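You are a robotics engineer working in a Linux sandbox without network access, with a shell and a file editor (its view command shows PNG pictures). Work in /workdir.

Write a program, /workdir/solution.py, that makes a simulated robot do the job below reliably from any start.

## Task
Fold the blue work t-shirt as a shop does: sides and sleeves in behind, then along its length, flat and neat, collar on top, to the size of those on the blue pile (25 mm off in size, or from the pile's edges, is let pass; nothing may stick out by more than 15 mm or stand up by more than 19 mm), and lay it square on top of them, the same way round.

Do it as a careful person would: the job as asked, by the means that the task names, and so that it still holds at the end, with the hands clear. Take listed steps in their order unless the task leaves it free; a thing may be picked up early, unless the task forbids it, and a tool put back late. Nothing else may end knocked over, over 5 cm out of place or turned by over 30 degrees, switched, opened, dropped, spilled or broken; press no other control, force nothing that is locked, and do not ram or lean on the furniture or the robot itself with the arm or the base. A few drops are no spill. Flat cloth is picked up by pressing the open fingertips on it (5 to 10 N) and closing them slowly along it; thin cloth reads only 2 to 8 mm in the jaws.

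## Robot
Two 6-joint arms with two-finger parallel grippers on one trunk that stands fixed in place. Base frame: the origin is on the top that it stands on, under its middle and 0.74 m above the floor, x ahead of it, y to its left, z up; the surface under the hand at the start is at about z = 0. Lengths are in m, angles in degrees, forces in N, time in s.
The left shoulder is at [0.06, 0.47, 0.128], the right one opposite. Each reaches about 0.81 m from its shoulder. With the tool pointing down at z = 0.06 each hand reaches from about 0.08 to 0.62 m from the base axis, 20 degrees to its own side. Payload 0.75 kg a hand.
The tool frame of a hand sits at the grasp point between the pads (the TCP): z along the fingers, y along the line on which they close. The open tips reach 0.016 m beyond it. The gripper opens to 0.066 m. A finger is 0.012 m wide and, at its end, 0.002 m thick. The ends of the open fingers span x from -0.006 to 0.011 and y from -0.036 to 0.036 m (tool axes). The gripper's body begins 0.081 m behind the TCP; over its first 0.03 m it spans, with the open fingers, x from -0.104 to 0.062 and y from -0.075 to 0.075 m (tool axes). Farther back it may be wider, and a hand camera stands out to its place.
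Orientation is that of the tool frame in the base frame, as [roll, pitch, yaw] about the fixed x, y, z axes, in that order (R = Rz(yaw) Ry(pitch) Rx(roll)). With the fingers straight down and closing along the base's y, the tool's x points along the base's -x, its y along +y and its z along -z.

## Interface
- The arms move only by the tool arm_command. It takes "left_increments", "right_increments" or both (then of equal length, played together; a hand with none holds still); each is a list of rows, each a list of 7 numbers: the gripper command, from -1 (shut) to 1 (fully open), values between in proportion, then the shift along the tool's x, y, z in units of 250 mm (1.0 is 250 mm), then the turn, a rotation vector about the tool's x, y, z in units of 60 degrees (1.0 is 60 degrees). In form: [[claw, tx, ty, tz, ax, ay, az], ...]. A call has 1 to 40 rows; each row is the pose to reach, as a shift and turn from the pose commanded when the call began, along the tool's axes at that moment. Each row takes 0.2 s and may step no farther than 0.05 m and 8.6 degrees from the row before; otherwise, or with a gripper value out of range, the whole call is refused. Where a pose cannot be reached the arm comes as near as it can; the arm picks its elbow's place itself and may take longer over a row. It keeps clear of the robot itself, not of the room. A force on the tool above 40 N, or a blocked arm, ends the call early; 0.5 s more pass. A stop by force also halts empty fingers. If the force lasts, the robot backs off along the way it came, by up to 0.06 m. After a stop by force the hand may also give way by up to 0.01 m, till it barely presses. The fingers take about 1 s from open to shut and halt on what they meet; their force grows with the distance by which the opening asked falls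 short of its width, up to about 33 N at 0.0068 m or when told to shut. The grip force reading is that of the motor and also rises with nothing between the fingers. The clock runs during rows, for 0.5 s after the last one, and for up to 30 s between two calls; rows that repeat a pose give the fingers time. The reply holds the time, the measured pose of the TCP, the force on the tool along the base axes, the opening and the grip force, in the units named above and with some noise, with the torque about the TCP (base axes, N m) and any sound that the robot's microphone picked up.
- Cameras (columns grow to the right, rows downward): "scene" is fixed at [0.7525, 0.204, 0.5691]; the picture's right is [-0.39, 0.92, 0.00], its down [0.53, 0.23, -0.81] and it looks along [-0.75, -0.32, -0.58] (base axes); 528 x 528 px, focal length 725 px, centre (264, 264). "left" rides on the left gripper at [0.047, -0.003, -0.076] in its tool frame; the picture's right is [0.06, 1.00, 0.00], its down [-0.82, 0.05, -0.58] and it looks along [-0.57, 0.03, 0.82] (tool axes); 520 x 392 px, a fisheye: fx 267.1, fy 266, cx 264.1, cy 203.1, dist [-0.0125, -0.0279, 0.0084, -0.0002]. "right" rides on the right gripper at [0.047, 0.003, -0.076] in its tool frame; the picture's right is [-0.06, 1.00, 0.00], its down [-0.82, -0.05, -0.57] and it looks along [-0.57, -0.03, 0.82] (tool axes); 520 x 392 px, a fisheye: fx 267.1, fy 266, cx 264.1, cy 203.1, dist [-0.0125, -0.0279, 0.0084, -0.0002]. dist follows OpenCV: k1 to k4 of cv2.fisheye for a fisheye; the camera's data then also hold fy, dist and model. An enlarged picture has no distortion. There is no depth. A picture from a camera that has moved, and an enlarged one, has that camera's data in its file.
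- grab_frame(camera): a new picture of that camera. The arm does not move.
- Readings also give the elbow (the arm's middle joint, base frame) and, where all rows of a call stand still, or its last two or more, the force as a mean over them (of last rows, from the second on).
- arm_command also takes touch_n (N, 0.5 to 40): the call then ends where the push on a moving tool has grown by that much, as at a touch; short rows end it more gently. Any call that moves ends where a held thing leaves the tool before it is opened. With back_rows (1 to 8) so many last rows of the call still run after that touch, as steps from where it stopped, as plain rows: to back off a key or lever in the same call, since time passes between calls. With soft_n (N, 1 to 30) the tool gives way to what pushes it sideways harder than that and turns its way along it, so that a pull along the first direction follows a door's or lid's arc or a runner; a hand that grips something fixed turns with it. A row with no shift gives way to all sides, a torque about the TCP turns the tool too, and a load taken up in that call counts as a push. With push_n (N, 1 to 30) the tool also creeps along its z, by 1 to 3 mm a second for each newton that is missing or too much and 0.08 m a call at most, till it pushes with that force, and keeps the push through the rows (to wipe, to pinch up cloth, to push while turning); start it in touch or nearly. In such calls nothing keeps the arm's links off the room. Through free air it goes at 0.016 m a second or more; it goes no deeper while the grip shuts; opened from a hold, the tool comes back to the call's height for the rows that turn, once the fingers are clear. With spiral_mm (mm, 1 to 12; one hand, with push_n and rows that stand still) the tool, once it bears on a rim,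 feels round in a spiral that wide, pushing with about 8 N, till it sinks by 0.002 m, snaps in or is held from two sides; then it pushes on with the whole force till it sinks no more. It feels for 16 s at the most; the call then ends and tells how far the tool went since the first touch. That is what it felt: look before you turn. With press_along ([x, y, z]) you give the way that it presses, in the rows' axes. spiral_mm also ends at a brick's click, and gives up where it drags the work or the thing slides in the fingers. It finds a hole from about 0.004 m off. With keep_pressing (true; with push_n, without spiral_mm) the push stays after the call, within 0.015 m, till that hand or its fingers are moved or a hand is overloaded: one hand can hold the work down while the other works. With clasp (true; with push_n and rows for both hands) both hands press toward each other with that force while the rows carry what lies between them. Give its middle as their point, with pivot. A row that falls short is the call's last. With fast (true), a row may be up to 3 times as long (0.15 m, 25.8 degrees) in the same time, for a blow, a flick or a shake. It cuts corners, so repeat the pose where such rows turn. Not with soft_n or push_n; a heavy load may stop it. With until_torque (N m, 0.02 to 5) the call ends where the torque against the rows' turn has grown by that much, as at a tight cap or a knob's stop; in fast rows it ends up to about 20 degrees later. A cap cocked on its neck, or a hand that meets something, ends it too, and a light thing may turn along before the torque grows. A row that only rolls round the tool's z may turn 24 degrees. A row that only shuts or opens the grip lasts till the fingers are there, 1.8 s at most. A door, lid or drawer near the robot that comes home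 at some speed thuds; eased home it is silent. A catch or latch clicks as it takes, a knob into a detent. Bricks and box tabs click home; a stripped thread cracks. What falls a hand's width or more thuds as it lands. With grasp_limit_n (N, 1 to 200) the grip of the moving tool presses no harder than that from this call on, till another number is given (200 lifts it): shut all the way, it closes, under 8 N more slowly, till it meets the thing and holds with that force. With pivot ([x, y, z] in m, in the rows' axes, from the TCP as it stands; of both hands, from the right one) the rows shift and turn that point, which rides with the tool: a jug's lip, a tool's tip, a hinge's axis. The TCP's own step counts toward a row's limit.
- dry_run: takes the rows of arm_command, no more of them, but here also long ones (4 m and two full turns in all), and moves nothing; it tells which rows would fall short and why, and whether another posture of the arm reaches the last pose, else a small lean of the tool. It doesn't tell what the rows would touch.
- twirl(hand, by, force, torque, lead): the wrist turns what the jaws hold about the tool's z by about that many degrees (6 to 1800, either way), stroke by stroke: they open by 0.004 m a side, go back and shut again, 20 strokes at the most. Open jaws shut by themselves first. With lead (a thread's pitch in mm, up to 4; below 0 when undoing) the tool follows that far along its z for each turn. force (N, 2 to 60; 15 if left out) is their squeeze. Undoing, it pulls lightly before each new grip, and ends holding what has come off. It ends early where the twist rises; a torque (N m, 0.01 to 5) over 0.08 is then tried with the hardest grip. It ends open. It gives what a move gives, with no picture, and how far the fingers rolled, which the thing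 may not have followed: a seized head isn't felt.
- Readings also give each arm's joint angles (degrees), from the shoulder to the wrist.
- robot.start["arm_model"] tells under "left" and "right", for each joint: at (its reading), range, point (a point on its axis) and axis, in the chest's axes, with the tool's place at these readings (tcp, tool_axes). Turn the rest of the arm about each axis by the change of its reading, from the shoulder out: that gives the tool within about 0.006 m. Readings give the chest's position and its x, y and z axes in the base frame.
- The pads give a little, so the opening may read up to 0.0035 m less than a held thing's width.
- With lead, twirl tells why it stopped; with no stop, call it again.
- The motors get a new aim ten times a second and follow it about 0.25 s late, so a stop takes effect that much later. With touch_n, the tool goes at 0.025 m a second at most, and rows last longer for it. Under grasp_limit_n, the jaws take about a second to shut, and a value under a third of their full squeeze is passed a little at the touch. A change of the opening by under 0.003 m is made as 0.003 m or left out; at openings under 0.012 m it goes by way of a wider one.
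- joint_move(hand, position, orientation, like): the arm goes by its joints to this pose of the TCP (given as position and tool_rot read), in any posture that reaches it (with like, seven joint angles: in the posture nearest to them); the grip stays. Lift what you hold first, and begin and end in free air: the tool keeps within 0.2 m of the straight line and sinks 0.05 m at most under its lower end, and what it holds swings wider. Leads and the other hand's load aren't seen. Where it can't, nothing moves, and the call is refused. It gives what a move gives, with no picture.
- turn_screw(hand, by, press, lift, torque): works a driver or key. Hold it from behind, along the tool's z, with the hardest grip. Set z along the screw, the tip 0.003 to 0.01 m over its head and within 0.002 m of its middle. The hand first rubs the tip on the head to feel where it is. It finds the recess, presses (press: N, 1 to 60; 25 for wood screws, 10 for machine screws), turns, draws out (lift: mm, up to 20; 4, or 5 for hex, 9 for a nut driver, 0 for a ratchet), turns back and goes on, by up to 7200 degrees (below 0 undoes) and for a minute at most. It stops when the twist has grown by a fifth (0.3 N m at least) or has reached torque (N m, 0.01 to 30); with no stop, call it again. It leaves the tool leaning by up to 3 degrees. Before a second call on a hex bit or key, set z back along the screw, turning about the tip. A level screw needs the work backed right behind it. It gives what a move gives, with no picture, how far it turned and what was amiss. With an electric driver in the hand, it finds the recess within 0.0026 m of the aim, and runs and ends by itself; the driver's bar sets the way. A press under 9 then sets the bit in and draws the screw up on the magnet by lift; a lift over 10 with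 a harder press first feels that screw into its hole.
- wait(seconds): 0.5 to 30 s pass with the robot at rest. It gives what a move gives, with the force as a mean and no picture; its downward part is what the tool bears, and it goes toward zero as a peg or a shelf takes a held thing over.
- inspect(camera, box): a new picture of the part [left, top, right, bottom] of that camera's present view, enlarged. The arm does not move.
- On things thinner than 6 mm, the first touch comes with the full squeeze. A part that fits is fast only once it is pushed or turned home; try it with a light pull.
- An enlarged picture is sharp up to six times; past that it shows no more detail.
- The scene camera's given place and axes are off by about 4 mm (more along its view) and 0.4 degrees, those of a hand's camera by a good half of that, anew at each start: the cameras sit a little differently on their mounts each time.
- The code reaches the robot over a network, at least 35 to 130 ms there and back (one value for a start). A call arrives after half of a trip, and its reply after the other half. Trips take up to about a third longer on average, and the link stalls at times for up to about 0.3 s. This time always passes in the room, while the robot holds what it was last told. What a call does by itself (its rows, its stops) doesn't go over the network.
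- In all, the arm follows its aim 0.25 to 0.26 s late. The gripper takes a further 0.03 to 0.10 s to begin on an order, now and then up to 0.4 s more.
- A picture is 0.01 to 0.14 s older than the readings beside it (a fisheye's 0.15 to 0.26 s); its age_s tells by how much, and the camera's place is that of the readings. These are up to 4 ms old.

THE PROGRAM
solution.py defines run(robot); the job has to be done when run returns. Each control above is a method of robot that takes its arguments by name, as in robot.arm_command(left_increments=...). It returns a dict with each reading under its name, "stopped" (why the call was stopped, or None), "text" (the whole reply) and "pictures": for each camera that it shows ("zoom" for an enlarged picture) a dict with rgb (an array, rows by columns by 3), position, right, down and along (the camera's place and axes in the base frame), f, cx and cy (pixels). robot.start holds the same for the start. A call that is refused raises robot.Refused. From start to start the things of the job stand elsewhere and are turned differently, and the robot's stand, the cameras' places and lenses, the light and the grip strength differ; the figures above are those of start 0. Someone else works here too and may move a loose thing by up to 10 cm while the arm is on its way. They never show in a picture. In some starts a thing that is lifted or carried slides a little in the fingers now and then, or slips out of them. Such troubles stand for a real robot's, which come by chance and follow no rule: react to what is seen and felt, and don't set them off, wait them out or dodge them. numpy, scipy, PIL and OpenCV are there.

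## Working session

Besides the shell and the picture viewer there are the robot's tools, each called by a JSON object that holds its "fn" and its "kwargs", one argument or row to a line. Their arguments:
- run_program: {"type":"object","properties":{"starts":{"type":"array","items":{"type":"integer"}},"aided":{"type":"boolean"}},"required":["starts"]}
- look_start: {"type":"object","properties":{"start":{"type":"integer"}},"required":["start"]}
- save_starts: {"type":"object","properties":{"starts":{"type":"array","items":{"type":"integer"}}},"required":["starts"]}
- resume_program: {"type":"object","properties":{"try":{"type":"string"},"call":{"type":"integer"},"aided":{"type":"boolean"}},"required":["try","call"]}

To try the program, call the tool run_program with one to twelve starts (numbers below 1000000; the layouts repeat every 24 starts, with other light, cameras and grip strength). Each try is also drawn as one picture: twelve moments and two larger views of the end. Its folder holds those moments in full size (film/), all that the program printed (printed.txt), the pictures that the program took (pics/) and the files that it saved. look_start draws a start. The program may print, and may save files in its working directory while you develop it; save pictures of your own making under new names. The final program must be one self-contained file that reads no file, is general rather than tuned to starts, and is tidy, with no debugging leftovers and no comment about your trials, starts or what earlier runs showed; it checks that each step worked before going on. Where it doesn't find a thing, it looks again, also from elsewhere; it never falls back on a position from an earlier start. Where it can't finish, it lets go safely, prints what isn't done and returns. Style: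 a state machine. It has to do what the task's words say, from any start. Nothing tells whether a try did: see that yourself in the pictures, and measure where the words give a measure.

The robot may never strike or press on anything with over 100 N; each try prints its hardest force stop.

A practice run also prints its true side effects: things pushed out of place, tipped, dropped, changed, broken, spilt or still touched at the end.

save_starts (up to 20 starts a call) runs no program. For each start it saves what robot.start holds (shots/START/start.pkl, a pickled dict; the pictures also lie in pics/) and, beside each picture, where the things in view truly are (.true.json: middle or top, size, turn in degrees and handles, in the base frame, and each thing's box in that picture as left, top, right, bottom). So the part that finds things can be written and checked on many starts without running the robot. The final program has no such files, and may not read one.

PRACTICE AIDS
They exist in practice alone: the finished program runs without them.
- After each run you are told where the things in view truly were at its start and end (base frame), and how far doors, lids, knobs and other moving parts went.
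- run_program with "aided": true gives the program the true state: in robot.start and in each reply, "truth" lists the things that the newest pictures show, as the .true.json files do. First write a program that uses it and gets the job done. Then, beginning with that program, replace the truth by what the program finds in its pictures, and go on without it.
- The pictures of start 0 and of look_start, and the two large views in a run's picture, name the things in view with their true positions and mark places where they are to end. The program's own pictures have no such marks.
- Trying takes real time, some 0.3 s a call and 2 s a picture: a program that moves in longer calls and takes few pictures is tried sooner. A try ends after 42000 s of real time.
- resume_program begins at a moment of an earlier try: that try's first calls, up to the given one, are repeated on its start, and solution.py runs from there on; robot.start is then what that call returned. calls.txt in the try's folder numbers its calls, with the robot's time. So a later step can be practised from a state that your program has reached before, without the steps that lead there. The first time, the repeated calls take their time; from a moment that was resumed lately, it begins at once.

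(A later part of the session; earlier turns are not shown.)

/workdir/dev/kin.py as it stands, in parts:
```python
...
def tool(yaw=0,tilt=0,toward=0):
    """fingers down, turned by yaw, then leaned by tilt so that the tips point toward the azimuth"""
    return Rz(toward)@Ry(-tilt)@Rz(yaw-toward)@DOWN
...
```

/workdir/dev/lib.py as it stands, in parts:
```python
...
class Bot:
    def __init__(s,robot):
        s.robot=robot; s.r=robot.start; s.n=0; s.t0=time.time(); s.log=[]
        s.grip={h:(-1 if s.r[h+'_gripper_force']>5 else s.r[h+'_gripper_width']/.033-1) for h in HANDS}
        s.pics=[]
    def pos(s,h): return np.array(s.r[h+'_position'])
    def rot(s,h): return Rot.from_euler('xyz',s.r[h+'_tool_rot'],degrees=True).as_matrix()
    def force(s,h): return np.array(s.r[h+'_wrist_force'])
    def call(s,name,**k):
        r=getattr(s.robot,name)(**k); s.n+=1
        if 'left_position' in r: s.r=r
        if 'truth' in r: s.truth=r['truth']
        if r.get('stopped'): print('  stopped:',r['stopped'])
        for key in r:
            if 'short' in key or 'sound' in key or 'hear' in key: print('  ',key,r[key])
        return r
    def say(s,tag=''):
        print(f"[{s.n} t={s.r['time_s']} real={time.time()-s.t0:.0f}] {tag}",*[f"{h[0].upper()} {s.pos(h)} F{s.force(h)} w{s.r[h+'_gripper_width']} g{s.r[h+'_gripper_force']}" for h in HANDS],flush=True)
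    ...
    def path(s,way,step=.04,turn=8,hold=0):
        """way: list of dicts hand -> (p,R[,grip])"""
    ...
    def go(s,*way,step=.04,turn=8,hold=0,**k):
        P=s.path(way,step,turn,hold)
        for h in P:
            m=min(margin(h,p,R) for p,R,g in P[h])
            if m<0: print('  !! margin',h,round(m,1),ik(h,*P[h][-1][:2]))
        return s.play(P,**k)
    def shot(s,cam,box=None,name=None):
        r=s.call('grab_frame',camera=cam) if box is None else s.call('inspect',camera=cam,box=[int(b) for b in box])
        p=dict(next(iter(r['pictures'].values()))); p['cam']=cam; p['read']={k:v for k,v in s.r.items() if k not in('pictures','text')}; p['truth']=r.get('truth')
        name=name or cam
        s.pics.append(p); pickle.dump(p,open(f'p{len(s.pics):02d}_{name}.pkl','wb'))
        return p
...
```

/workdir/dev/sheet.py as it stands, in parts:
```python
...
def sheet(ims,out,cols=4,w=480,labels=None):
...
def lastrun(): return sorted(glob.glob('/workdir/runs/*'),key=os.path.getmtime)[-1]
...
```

View /workdir/viz/s.png

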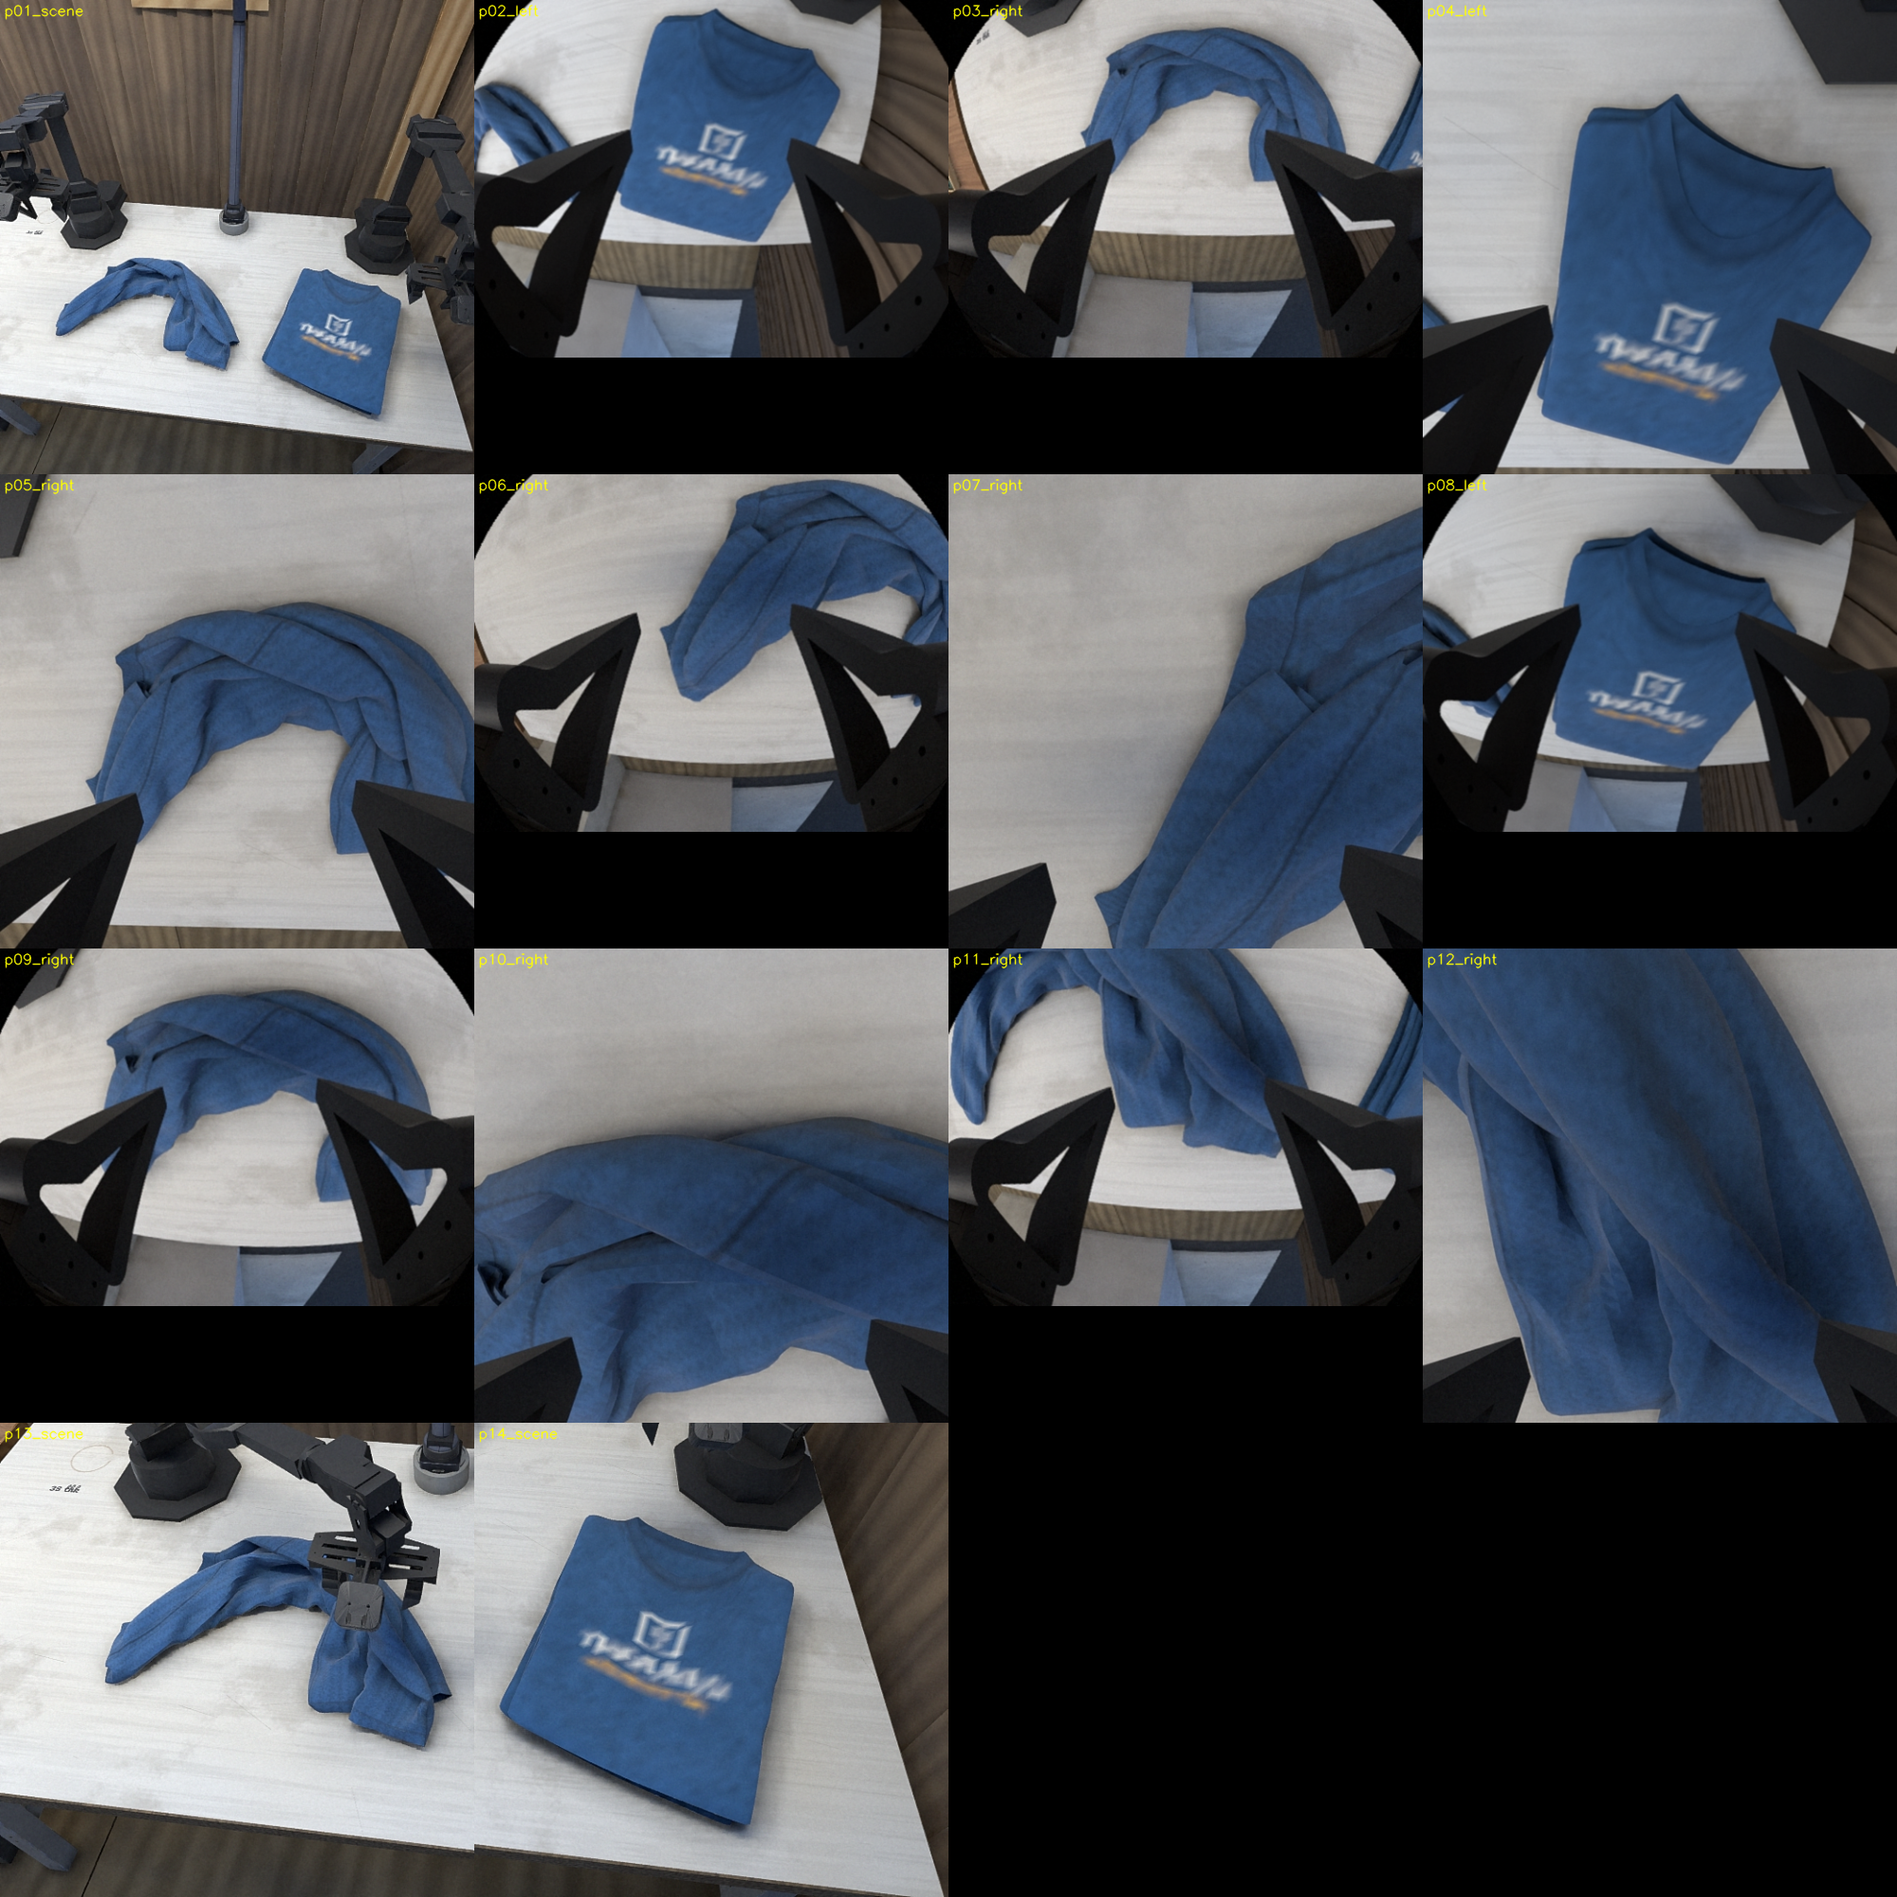

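```bash
cd /workdir; cat > dev/cam.py <<'E'
import numpy as np, cv2
def axes(p): return np.array([p['right'],p['down'],p['along']],float)
def project(p,X):
    c=(np.asarray(X,float)-p['position'])@axes(p).T
    x,y,z=c[...,0],c[...,1],c[...,2]
    if p.get('model')=='fisheye':
        r=np.hypot(x,y)+1e-12; t=np.arctan2(r,z); k=p['dist']; t2=t*t
        d=t*(1+t2*(k[0]+t2*(k[1]+t2*(k[2]+t2*k[3]))))
        d=np.where(t<1.25,d,9)
        return np.stack([p['cx']+p['f']*d*x/r,p['cy']+p['fy']*d*y/r],-1)
    z=np.where(z>1e-3,z,1e-9)
    return np.stack([p['cx']+p['f']*x/z,p['cy']+p.get('fy',p['f'])*y/z],-1)
def rays(p,uv):
    uv=np.asarray(uv,float); a=(uv[...,0]-p['cx'])/p['f']; b=(uv[...,1]-p['cy'])/p.get('fy',p['f'])
    if p.get('model')=='fisheye':
        d=np.hypot(a,b)+1e-12; t=d.copy(); k=p['dist']
        for _ in range(12):
            t2=t*t; t=d/(1+t2*(k[0]+t2*(k[1]+t2*(k[2]+t2*k[3]))))
        v=np.stack([np.sin(t)*a/d,np.sin(t)*b/d,np.cos(t)],-1)
    else: v=np.stack([a,b,np.ones_like(a)],-1)
    return v@axes(p)
def hit(p,uv,z=0):
    v=rays(p,uv); return p['position']+v*((z-p['position'][2])/v[...,2])[...,None]
def ortho(p,xr=(-.15,.75),yr=(-.8,.8),res=.002,z=0):
    X,Y=np.meshgrid(np.arange(xr[0],xr[1],res),np.arange(yr[0],yr[1],res),indexing='ij')
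    uv=np.clip(project(p,np.stack([X,Y,np.full_like(X,z)],-1)),-1e4,1e4).astype(np.float32)
    return cv2.remap(p['rgb'],uv[...,0]-.5,uv[...,1]-.5,cv2.INTER_LINEAR)
def grid(im,xr,yr,res,truth=None,step=.1):
    im=im.copy(); o=im.copy()
    P=lambda q:(int(round((q[1]-yr[0])/res)),int(round((q[0]-xr[0])/res)))
    for x in np.arange(np.ceil(xr[0]/step)*step,xr[1],step):
        cv2.line(o,P((x,yr[0])),P((x,yr[1])),(255,60,60),1)
    for y in np.arange(np.ceil(yr[0]/step)*step,yr[1],step):
        cv2.line(o,P((xr[0],y)),P((xr[1],y)),(255,60,60),1)
    im=cv2.addWeighted(im,.7,o,.3,0)
    for x in np.arange(np.ceil(xr[0]/step)*step,xr[1],step): cv2.putText(im,f'{x:.2f}',(2,P((x,0))[1]-2),0,.35,(255,0,0),1,cv2.LINE_AA)
    for y in np.arange(np.ceil(yr[0]/step)*step,yr[1],step): cv2.putText(im,f'{y:.2f}',(P((0,y))[0]+2,im.shape[0]-4),0,.35,(255,0,0),1,cv2.LINE_AA)
    for t in truth or []:
        if 'neck' in t:
            for i,q in enumerate(t['own_corners']+[t['neck']]):
                cv2.circle(im,P(q),3,(0,255,0),1); cv2.putText(im,'0123N'[i],(P(q)[0]+3,P(q)[1]-3),0,.4,(0,255,0),1)
        elif 'folded' in t['name']:
            a=np.radians(t['yaw']); u=np.array([np.cos(a),np.sin(a)]); v=np.array([-u[1],u[0]])
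            c=[np.array(t['centre'][:2])+u*i*t['size'][0]/2+v*j*t['size'][1]/2 for i,j in((1,1),(1,-1),(-1,-1),(-1,1))]
            cv2.polylines(im,[np.array([P(q) for q in c])],True,(255,255,0),1)
    return im
E
cat > dev/osheet.py <<'E'
import sys,glob,pickle,os; sys.path.insert(0,'/workdir/dev')
from cam import *; from sheet import *
a=sys.argv[1:]
run=lastrun() if a[0]=='-' else glob.glob(f'/workdir/runs/{a[0]}*')[0]
fs=[f for f in sorted(glob.glob(run+'/p*.pkl')) if any(k in os.path.basename(f) for k in a[1].split(','))]
cols=int(a[2]); w=int(a[3]); r=[float(x) for x in a[4:]]; r=r or [-.15,.75,-.8,.8]; z=r[4] if len(r)>4 else 0
res=(r[3]-r[2])/w
ims=[]
for f in fs:
    p=pickle.load(open(f,'rb')); ims.append(grid(ortho(p,r[:2],r[2:4],res,z),r[:2],r[2:4],res,p.get('truth')))
sheet(ims,'/workdir/viz/s.png',cols,w,[os.path.basename(f)[:-4] for f in fs])
E
python3 dev/osheet.py - p01,p03,p13,p06 2 800 -.1 .7 -.6 .6 0.003
```

```text
(no output)
```

View /workdir/viz/s.png

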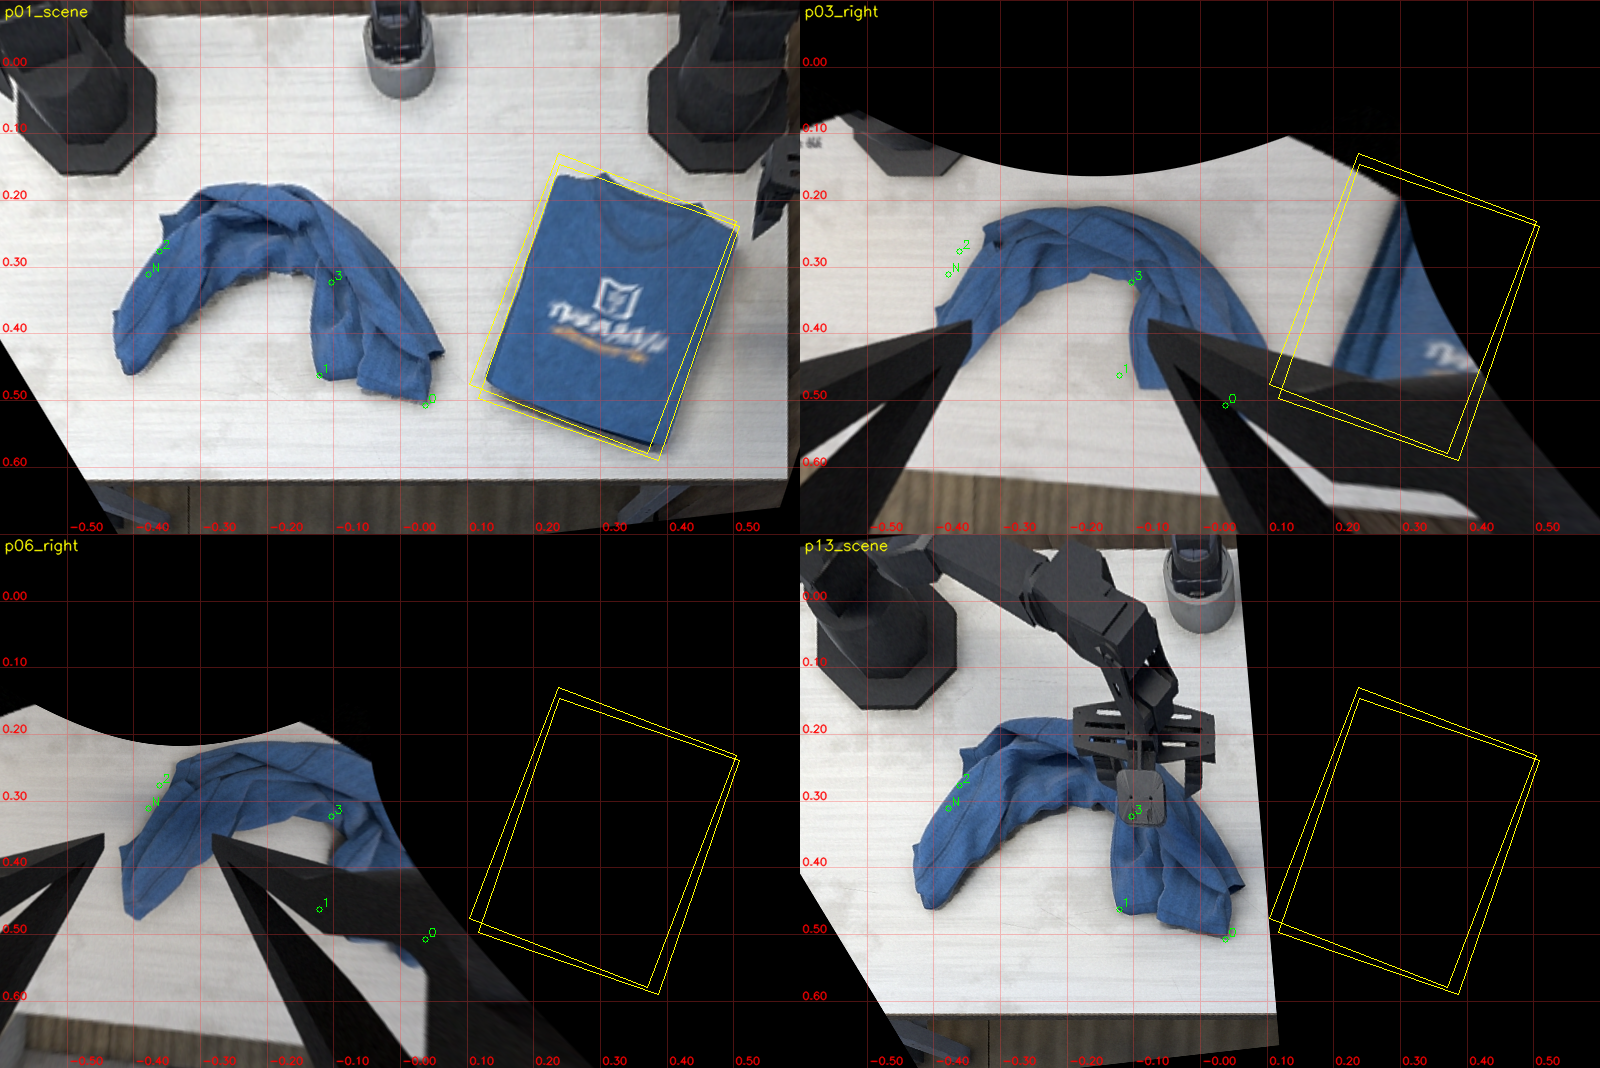

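```bash
cd /workdir; cat > solution.py <<'E'
import sys; sys.path.insert(0,'/workdir/dev')
from lib import *
def run(robot):
    b=Bot(robot); b.say('start')
    R=tool(-10)
    b.go({'right':([.435,-.405,.06],R)}); b.say('above')
    b.shot('right')
    r=b.go({'right':([.435,-.405,0],R)},step=.01,touch_n=4); b.say('touch'); print(r['text'])
    b.shot('right')
    r=robot.arm_command(right_increments=[[1-2*(i+1)/10,0,0,0,0,0,0] for i in range(10)]+[[-1,0,0,0,0,0,0]]*3,push_n=6); b.r=r; b.grip['right']=-1; b.say('pinch'); print(r['text'])
    b.shot('right'); b.shot('scene',[0,250,280,470])
    b.go({'right':([.435,-.405,.12],R)}); b.say('lift')
    b.shot('right'); b.shot('scene',[0,200,280,470])
    b.go({'right':([.35,-.25,.35],tool(0,20,30))}); b.say('lift')
    b.shot('scene')
    b.go({'right':([.32,-.15,.6],tool(50,80,50))}); b.say('lift')
    b.shot('scene')
    b.call('wait',seconds=2); b.say()
    b.shot('scene')
E
```

```text
(no output)
```

{"fn": "run_program", "kwargs": {
  "starts": [11],
  "aided": true
}}

```text
start 11: the program ran to its end; ended at 29 s after 16 calls; force stops 0; side effects: crew shirt is still touched; picture: runs/006_start11/film.png
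truly, at the start (base frame, m): blue work t-shirt middle [0.317, -0.177, 0.021], its own corners (two of the hem, then the upper outer ends) [[0.507, 0.038, 0.012], [0.463, -0.121, 0.002], [0.277, -0.361, 0.008], [0.323, -0.103, 0.035]], the middle of its top edge [0.311, -0.378, 0.002], 23% lying open; folded blue work t-shirt middle [0.368, 0.313, 0.029], turned 71.0 degrees; folded blue work t-shirt middle [0.354, 0.304, 0.009], turned 69.0 degrees
truly, at the end (base frame, m): blue work t-shirt middle [0.345, -0.116, 0.249], its own corners (two of the hem, then the upper outer ends) [[0.377, 0.053, 0.002], [0.458, -0.056, 0.035], [0.348, -0.191, 0.421], [0.281, -0.132, 0.091]], the middle of its top edge [0.36, -0.174, 0.457], 8% lying open; folded blue work t-shirt middle [0.368, 0.313, 0.029], turned 71.0 degrees; folded blue work t-shirt middle [0.354, 0.304, 0.009], turned 69.0 degrees
me_s: 4.9
left_position: [0.3948, 0.4706, 0.2024]
left_tool_rot: [-180.0, -0.9, 179.9]
left_wrist_force: [2.2, 0.4, 2.0]
left_wrist_torque: [-0.05, 0.18, 0.0]
left_gripper_width: 0.0661
left_gripper_force: 0.0
left_joint angles: [-0.1, -3.8, 0.0, 99.4, 0.0, 85.4, -0.2]
left_elbow: [0.1002, 0.4701, 0.4309]
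right_position: [0.4379, -0.4027, 0.0199]
right_tool_rot: [179.5, 0.7, 170.2]
right_wrist_force: [0.3, 0.6, 2.2]
right_wrist_torque: [0.31, -0.13, 0.0]
right_gripper_width: 0.0661
right_gripper_force: 0.1
right_joint angles: [10.0, 16.2, 0.0, 110.6, 0.3, 52.4, 19.6]
right_elbow: [0.1992, -0.4459, 0.399]
right joints allow a turn about the tool's z of: [150.0, -190.0]
chest position: [0.0001, -0.0001, 0.128]
chest axes: [[1.0, 0.0, 0.0001], [0.0, 1.0, -0.0001], [-0.0001, 0.0001, 1.0]]
stopped in row 6 (right hand): the force on the tool changed by as much as was asked; the commanded pose now lies on the row's line, as far along as the tool got
[4 t=19.9 real=416] pinch L [0.395 0.471 0.202] F[1.1 0.3 1.2] w0.0661 g0.1 R [ 0.441 -0.4    0.018] F[-0.4  0.7  8.6] w0.0061 g11.1
time_s: 19.9
left_position: [0.3948, 0.4706, 0.2024]
left_tool_rot: [-180.0, -0.9, 179.9]
left_wrist_force: [1.1, 0.3, 1.2]
left_mean force: [1.42, 0.15, 1.3]
left_wrist_torque: [-0.06, 0.18, -0.01]
left_gripper_width: 0.0661
left_gripper_force: 0.1
left_joint angles: [-0.1, -3.8, 0.0, 99.4, 0.0, 85.4, -0.2]
left_elbow: [0.1002, 0.4701, 0.4309]
right_position: [0.4412, -0.4002, 0.0185]
right_tool_rot: [179.1, 1.6, 170.4]
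right_wrist_force: [-0.4, 0.7, 8.6]
right_mean force: [-0.4, 0.83, 8.48]
right_wrist_torque: [-0.08, 0.27, 0.04]
right_gripper_width: 0.0061
right_gripper_force: 11.1
right_joint angles: [10.2, 16.4, 0.0, 110.6, 0.4, 51.2, 19.5]
right_elbow: [0.1999, -0.445, 0.3989]
right joints allow a turn about the tool's z of: [150.0, -190.0]
chest position: [0.0001, -0.0001, 0.128]
chest axes: [[1.0, 0.0, 0.0001], [0.0, 1.0, -0.0001], [-0.0001, 0.0001, 1.0]]
[7 t=21.3 real=448] lift L [0.395 0.471 0.202] F[ 2.3 -0.2 -0.4] w0.0661 g0.1 R [ 0.433 -0.407  0.102] F[ 0.8  0.8 -4.1] w0.0061 g10.8
[10 t=23.7 real=497] lift L [0.395 0.471 0.202] F[1.1 0.4 2.2] w0.0661 g0.0 R [ 0.344 -0.251  0.357] F[-2.3 -1.  -5.5] w0.0053 g24.1
[12 t=26.4 real=527] lift L [0.395 0.471 0.202] F[1.4 0.8 0.8] w0.0661 g0.0 R [ 0.318 -0.15   0.599] F[-3.4 -3.7 -9.6] w0.0053 g24.2
[14 t=29.1 real=545]  L [0.395 0.471 0.202] F[ 1.1 -0.8  0.5] w0.0661 g0.0 R [ 0.318 -0.15   0.6  ] F[-3.5 -4.  -9.1] w0.0053 g24.0
```

```bash
cd /workdir; python3 dev/sheet.py - 3 500; grep -v "^right_\|^left_\|^chest" $(ls -d runs/* | tail -1)/printed.txt | head -20
```

```text
/workdir/runs/006_start11 9
[0 t=0.0 real=0] start L [0.395 0.47  0.202] F[ 0.8 -1.1 -0.6] w0.0661 g0.1 R [ 0.33  -0.373  0.313] F[-0.5 -0.2  1.1] w0.0661 g0.0
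[1 t=2.0 real=2] above L [0.395 0.471 0.202] F[1.1 0.9 2. ] w0.0661 g0.1 R [ 0.435 -0.404  0.062] F[0.8 0.2 2. ] w0.0661 g0.0
  stopped: stopped in row 6 (right hand): the force on the tool changed by as much as was asked; the commanded pose now lies on the row's line, as far along as the tool got
[3 t=4.9 real=51] touch L [0.395 0.471 0.202] F[2.2 0.4 2. ] w0.0661 g0.0 R [ 0.438 -0.403  0.02 ] F[0.3 0.6 2.2] w0.0661 g0.1
time_s: 4.9
right joints allow a turn about the tool's z of: [150.0, -190.0]
stopped in row 6 (right hand): the force on the tool changed by as much as was asked; the commanded pose now lies on the row's line, as far along as the tool got
[4 t=19.9 real=416] pinch L [0.395 0.471 0.202] F[1.1 0.3 1.2] w0.0661 g0.1 R [ 0.441 -0.4    0.018] F[-0.4  0.7  8.6] w0.0061 g11.1
time_s: 19.9
right joints allow a turn about the tool's z of: [150.0, -190.0]
[7 t=21.3 real=448] lift L [0.395 0.471 0.202] F[ 2.3 -0.2 -0.4] w0.0661 g0.1 R [ 0.433 -0.407  0.102] F[ 0.8  0.8 -4.1] w0.0061 g10.8
[10 t=23.7 real=497] lift L [0.395 0.471 0.202] F[1.1 0.4 2.2] w0.0661 g0.0 R [ 0.344 -0.251  0.357] F[-2.3 -1.  -5.5] w0.0053 g24.1
[12 t=26.4 real=527] lift L [0.395 0.471 0.202] F[1.4 0.8 0.8] w0.0661 g0.0 R [ 0.318 -0.15   0.599] F[-3.4 -3.7 -9.6] w0.0053 g24.2
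[14 t=29.1 real=545]  L [0.395 0.471 0.202] F[ 1.1 -0.8  0.5] w0.0661 g0.0 R [ 0.318 -0.15   0.6  ] F[-3.5 -4.  -9.1] w0.0053 g24.0
```

View /workdir/viz/s.png

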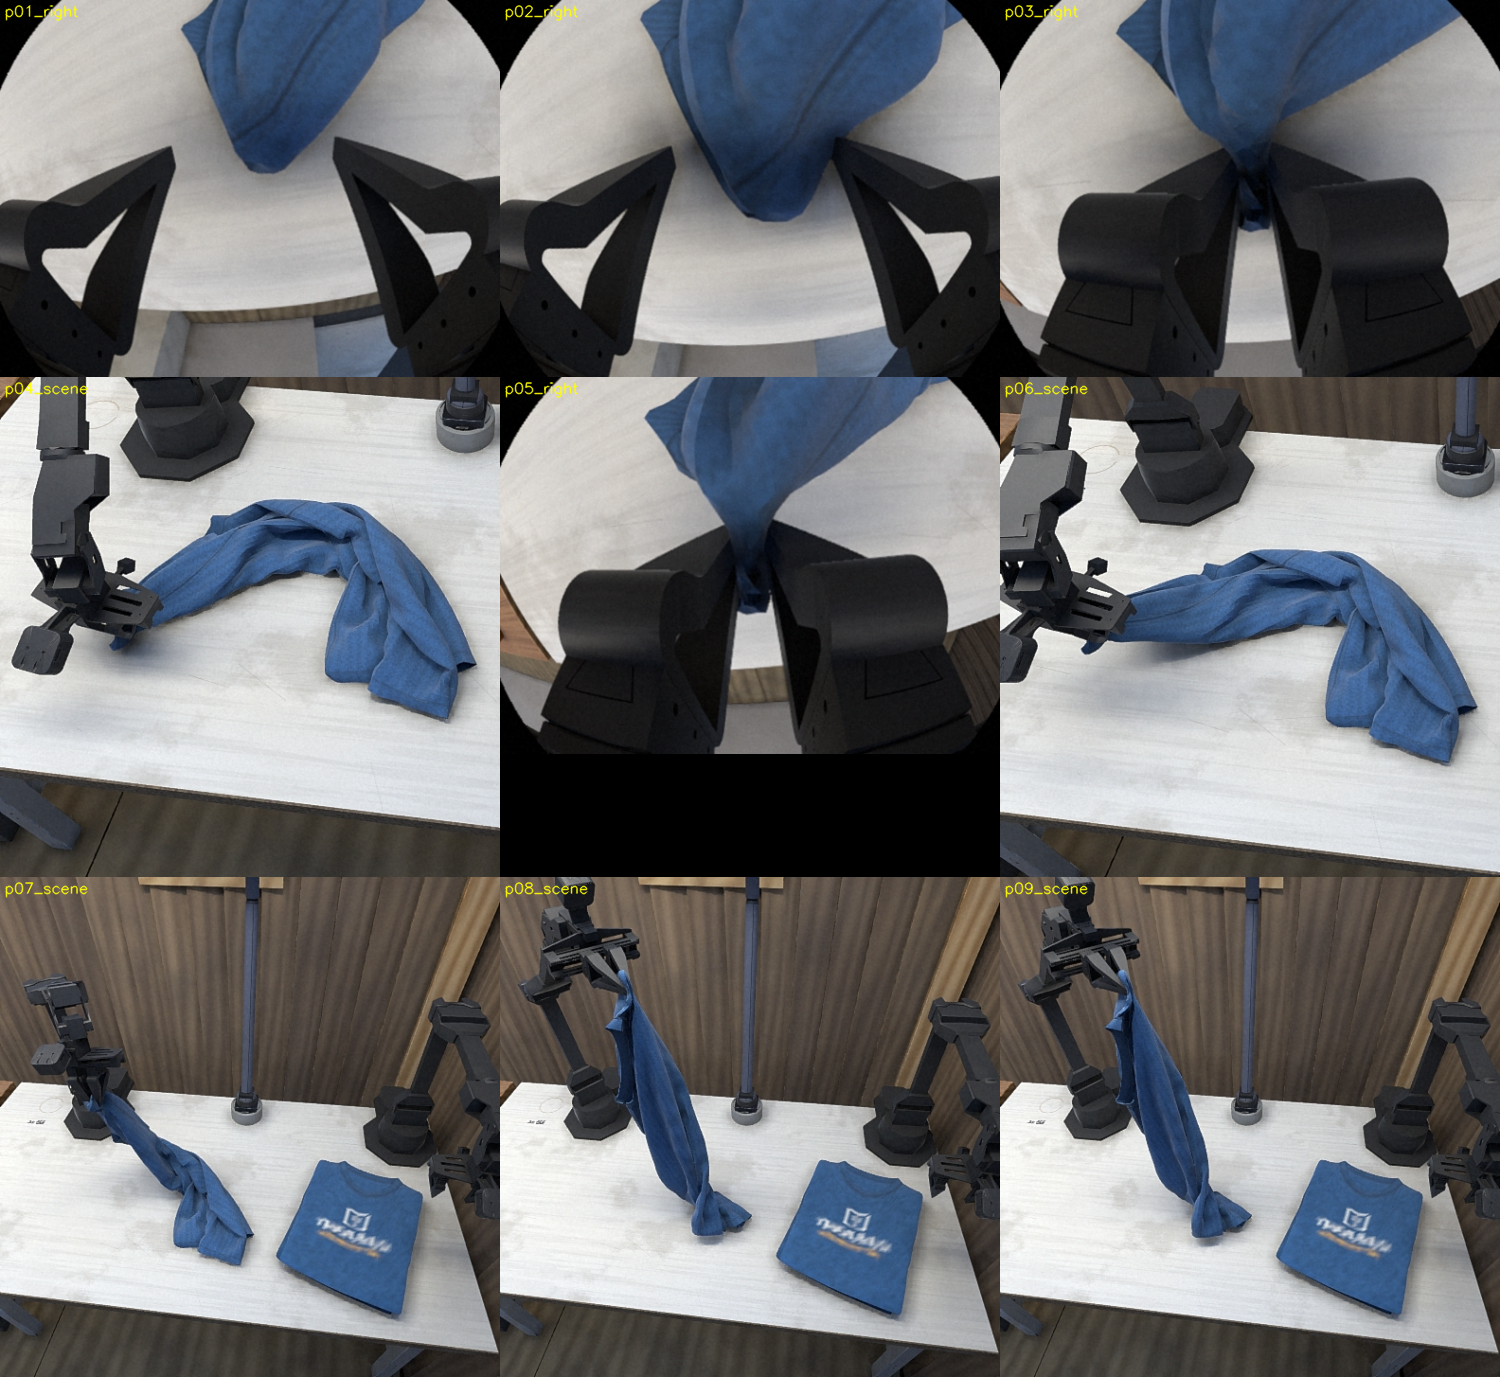

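```bash
cd /workdir
cat > solution.py <<'E'
import sys; sys.path.insert(0,'/workdir/dev')
from lib import *
def probe(b,h,p,R):
    b.go({h:([p[0],p[1],.06],R)}); b.go({h:([p[0],p[1],.035],R)})
    R0=b.rot(h); z=b.pos(h)[2]; out=[]
    print(h,p,'start',b.pos(h),b.force(h))
    for i in range(9):
        d=R0.T@np.array([0,0,-.004])/.25
        b.call('arm_command',**{h+'_increments':[[b.grip[h],*d,0,0,0]]}); z-=.004
        print('   cmd %.4f'%z,b.pos(h),b.force(h),np.array(b.r[h+'_tool_rot']))
        if b.force(h)[2]>22: break
    b.go({h:([p[0],p[1],.08],R)})
def run(robot):
    b=Bot(robot); b.say('start')
    b.go({'right':([.4,-.65,.2],tool(0))})
    probe(b,'right',[.25,-.68],tool(0))
    probe(b,'right',[.45,-.68],tool(0))
    probe(b,'right',[.56,-.75],tool(0))
    probe(b,'right',[.56,-.75],tool(-29,25,-29))
    h='right'
    for n in (1,3,6,10):
        t=b.r['time_s']
        b.call('arm_command',right_increments=[[1-2*(i+1)/n,0,0,.002*(i+1),0,0,0] for i in range(n)]); b.say(f"close {n} took {b.r['time_s']-t:.2f}")
        t=b.r['time_s']
        b.call('arm_command',right_increments=[[-1+2*(i+1)/n,0,0,-.002*(i+1),0,0,0] for i in range(n)]); b.say(f"open {n} took {b.r['time_s']-t:.2f}")
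    t=b.r['time_s']
    b.call('arm_command',right_increments=[[-1,0,0,0,0,0,0]]); b.say(f"close still took {b.r['time_s']-t:.2f}")
    # pile
    b.go({'left':([.43,.53,.12],tool(0),-1)}); b.go({'left':([.43,.53,.026],tool(0))}); b.say('beside pile')
    for i in range(5):
        b.go({'left':(b.pos('left')+[0.008,-.025,0],tool(0))},step=.01); b.say('push')
        b.shot('scene',[300,250,528,500]); print([ (t['centre'],t.get('yaw')) for t in b.truth])
        if b.r['stopped']: break
E
```

```text
(no output)
```

{"fn": "run_program", "kwargs": {
  "starts": [11],
  "aided": true
}}

```text
start 11: the program crashed; ended at 5 s after 4 calls; force stops 0; side effects: none; picture: runs/007_start11/film.png
truly, at the start (base frame, m): blue work t-shirt middle [0.317, -0.177, 0.021], its own corners (two of the hem, then the upper outer ends) [[0.507, 0.038, 0.012], [0.463, -0.121, 0.002], [0.277, -0.361, 0.008], [0.323, -0.103, 0.035]], the middle of its top edge [0.311, -0.378, 0.002], 23% lying open; folded blue work t-shirt middle [0.368, 0.313, 0.029], turned 71.0 degrees; folded blue work t-shirt middle [0.354, 0.304, 0.009], turned 69.0 degrees
truly, at the end (base frame, m): blue work t-shirt middle [0.317, -0.177, 0.021], its own corners (two of the hem, then the upper outer ends) [[0.507, 0.038, 0.012], [0.463, -0.121, 0.002], [0.277, -0.361, 0.008], [0.323, -0.103, 0.035]], the middle of its top edge [0.311, -0.378, 0.002], 23% lying open; folded blue work t-shirt middle [0.368, 0.313, 0.029], turned 71.0 degrees; folded blue work t-shirt middle [0.354, 0.304, 0.009], turned 69.0 degrees
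[0 t=0.0 real=0] start L [0.395 0.47  0.202] F[ 0.8 -1.1 -0.6] w0.0661 g0.1 R [ 0.33  -0.373  0.313] F[-0.5 -0.2  1.1] w0.0661 g0.0
right [0.25, -0.68] start [ 0.252 -0.681  0.039] [ 0.9 -0.7  4.5]
Traceback (most recent call last):
  File "solution.py", line 16, in run
    probe(b,'right',[.25,-.68],tool(0))
    ~~~~~^^^^^^^^^^^^^^^^^^^^^^^^^^^^^^
  File "solution.py", line 9, in probe
    b.call('arm_command',**{h+'_increments':[[b.grip[h],*d,0,0,0]]}); z-=.004
    ~~~~~~^^^^^^^^^^^^^^^^^^^^^^^^^^^^^^^^^^^^^^^^^^^^^^^^^^^^^^^^^^
  File "/workdir/dev/lib.py", line 15, in call
    r=getattr(s.robot,name)(**k); s.n+=1
Refused: 1.003030303030303 is not a number from -1 to 1
```

```bash
cd /workdir; cut -c1-170 $(ls -d runs/* | tail -1)/printed.txt | head -62
```

```text
[0 t=0.0 real=0] start L [0.395 0.47  0.202] F[ 0.8 -1.1 -0.6] w0.0661 g0.1 R [ 0.33  -0.373  0.313] F[-0.5 -0.2  1.1] w0.0661 g0.0
right [0.25, -0.68] start [ 0.252 -0.681  0.039] [ 0.9 -0.7  4.5]
Traceback (most recent call last):
  File "solution.py", line 16, in run
    probe(b,'right',[.25,-.68],tool(0))
    ~~~~~^^^^^^^^^^^^^^^^^^^^^^^^^^^^^^
  File "solution.py", line 9, in probe
    b.call('arm_command',**{h+'_increments':[[b.grip[h],*d,0,0,0]]}); z-=.004
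    ~~~~~~^^^^^^^^^^^^^^^^^^^^^^^^^^^^^^^^^^^^^^^^^^^^^^^^^^^^^^^^^^
  File "/workdir/dev/lib.py", line 15, in call
    r=getattr(s.robot,name)(**k); s.n+=1
Refused: 1.003030303030303 is not a number from -1 to 1
```

```bash
cd /workdir; sed -i "s|s.r\[h+'_gripper_width'\]/.033-1)|min(1,s.r[h+'_gripper_width']/.033-1))|" dev/lib.py; grep -n "033" dev/lib.py
```

```text
9:        s.grip={h:(-1 if s.r[h+'_gripper_force']>5 else min(1,s.r[h+'_gripper_width']/.033-1)) for h in HANDS}
```

{"fn": "run_program", "kwargs": {
  "starts": [11],
  "aided": true
}}

```text
start 11: the program ran to its end; ended at 75 s after 68 calls; force stops 0; side effects: crew pile is still touched; picture: runs/008_start11/film.png
truly, at the start (base frame, m): blue work t-shirt middle [0.317, -0.177, 0.021], its own corners (two of the hem, then the upper outer ends) [[0.507, 0.038, 0.012], [0.463, -0.121, 0.002], [0.277, -0.361, 0.008], [0.323, -0.103, 0.035]], the middle of its top edge [0.311, -0.378, 0.002], 23% lying open; folded blue work t-shirt middle [0.368, 0.313, 0.029], turned 71.0 degrees; folded blue work t-shirt middle [0.354, 0.304, 0.009], turned 69.0 degrees
truly, at the end (base frame, m): blue work t-shirt middle [0.317, -0.177, 0.021], its own corners (two of the hem, then the upper outer ends) [[0.507, 0.038, 0.012], [0.463, -0.121, 0.002], [0.277, -0.361, 0.008], [0.323, -0.103, 0.035]], the middle of its top edge [0.311, -0.378, 0.002], 23% lying open; folded blue work t-shirt middle [0.354, 0.297, 0.009], turned 66.0 degrees; folded blue work t-shirt middle [0.361, 0.293, 0.029], turned 63.0 degrees; worktop oil bottle middle [0.545, -1.025, 0.052], turned 90.0 degrees; cork block middle [0.545, -1.16, 0.019], turned 96.0 degrees
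0 R [ 0.557 -0.748  0.054] F[ 1.2  0.3 -2.7] w0.0 g18.6
[51 t=50.1 real=39] open 3 took 2.00 L [0.395 0.471 0.202] F[1.4 0.3 1.8] w0.0661 g0.1 R [ 0.557 -0.748  0.054] F[ 5.2 -1.6 -3.3] w0.0654 g0.0
[52 t=53.1 real=41] close 6 took 3.00 L [0.395 0.471 0.202] F[1.  0.  1.2] w0.0661 g0.1 R [ 0.558 -0.749  0.057] F[-3.8  3.6 -1.5] w0.0 g19.1
[53 t=56.1 real=43] open 6 took 3.00 L [0.395 0.471 0.202] F[1.  0.2 1.7] w0.0661 g0.0 R [ 0.558 -0.75   0.058] F[ 2.3 -0.1 -2.2] w0.0661 g0.0
[54 t=60.0 real=46] close 10 took 3.90 L [0.395 0.471 0.202] F[ 1.4 -0.5  2.1] w0.0661 g0.0 R [ 0.559 -0.75   0.058] F[-6.   2.8 -0.6] w0.0 g17.3
[55 t=64.6 real=49] open 10 took 4.60 L [0.395 0.471 0.202] F[1.8 0.3 2.1] w0.0661 g0.2 R [ 0.558 -0.75   0.058] F[-0.2 -0.3 -1.7] w0.0661 g0.0
[56 t=66.2 real=50] close still took 1.60 L [0.395 0.471 0.202] F[ 0.9 -0.9  1.4] w0.0661 g0.0 R [ 0.558 -0.749  0.058] F[ 3.6 -1.2 -0.6] w0.0 g17.0
[58 t=68.6 real=52] beside pile L [0.433 0.531 0.028] F[ 2.6 -0.2  3.5] w0.0 g18.3 R [ 0.558 -0.749  0.058] F[ 3.  -1.6 -1.5] w0.0 g17.7
[59 t=69.8 real=53] push L [0.437 0.504 0.021] F[-6.4  0.7  0.6] w0.0 g18.2 R [ 0.558 -0.749  0.058] F[ 3.2 -1.9 -1.6] w0.0 g17.6
[([0.317, -0.177, 0.021], None), ([0.368, 0.313, 0.029], 71.0), ([0.354, 0.304, 0.009], 69.0), ([0.545, -1.025, 0.052], 90.0), ([0.545, -1.16, 0.019], 96.0)]
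[61 t=71.0 real=55] push L [0.445 0.48  0.021] F[-9.  -0.1  0.3] w0.0 g18.5 R [ 0.558 -0.749  0.058] F[ 3.  -2.  -2.7] w0.0 g17.8
[([0.317, -0.177, 0.021], None), ([0.368, 0.313, 0.029], 71.0), ([0.354, 0.304, 0.009], 69.0), ([0.545, -1.025, 0.052], 90.0), ([0.545, -1.16, 0.019], 96.0)]
[63 t=72.3 real=56] push L [0.452 0.458 0.022] F[-8.3  0.2  0.7] w0.0 g18.4 R [ 0.558 -0.749  0.058] F[ 2.7 -1.3 -2.1] w0.0 g17.2
[([0.317, -0.177, 0.021], None), ([0.368, 0.313, 0.029], 71.0), ([0.354, 0.304, 0.009], 69.0), ([0.545, -1.025, 0.052], 90.0), ([0.545, -1.16, 0.019], 96.0)]
[65 t=73.6 real=58] push L [0.46  0.436 0.022] F[-7.8  2.4  1.1] w0.0 g17.9 R [ 0.558 -0.749  0.058] F[ 4.9 -2.  -2. ] w0.0 g18.0
[([0.317, -0.177, 0.021], None), ([0.365, 0.305, 0.029], 68.0), ([0.354, 0.303, 0.009], 68.0), ([0.545, -1.025, 0.052], 90.0), ([0.545, -1.16, 0.019], 96.0)]
[67 t=74.8 real=61] push L [0.47  0.414 0.022] F[-9.8  3.3  3.2] w0.0 g18.3 R [ 0.558 -0.749  0.058] F[ 3.9 -1.6 -0.8] w0.0 g17.2
[([0.317, -0.177, 0.021], None), ([0.354, 0.297, 0.009], 66.0), ([0.361, 0.293, 0.029], 63.0), ([0.545, -1.025, 0.052], 90.0), ([0.545, -1.16, 0.019], 96.0)]
```

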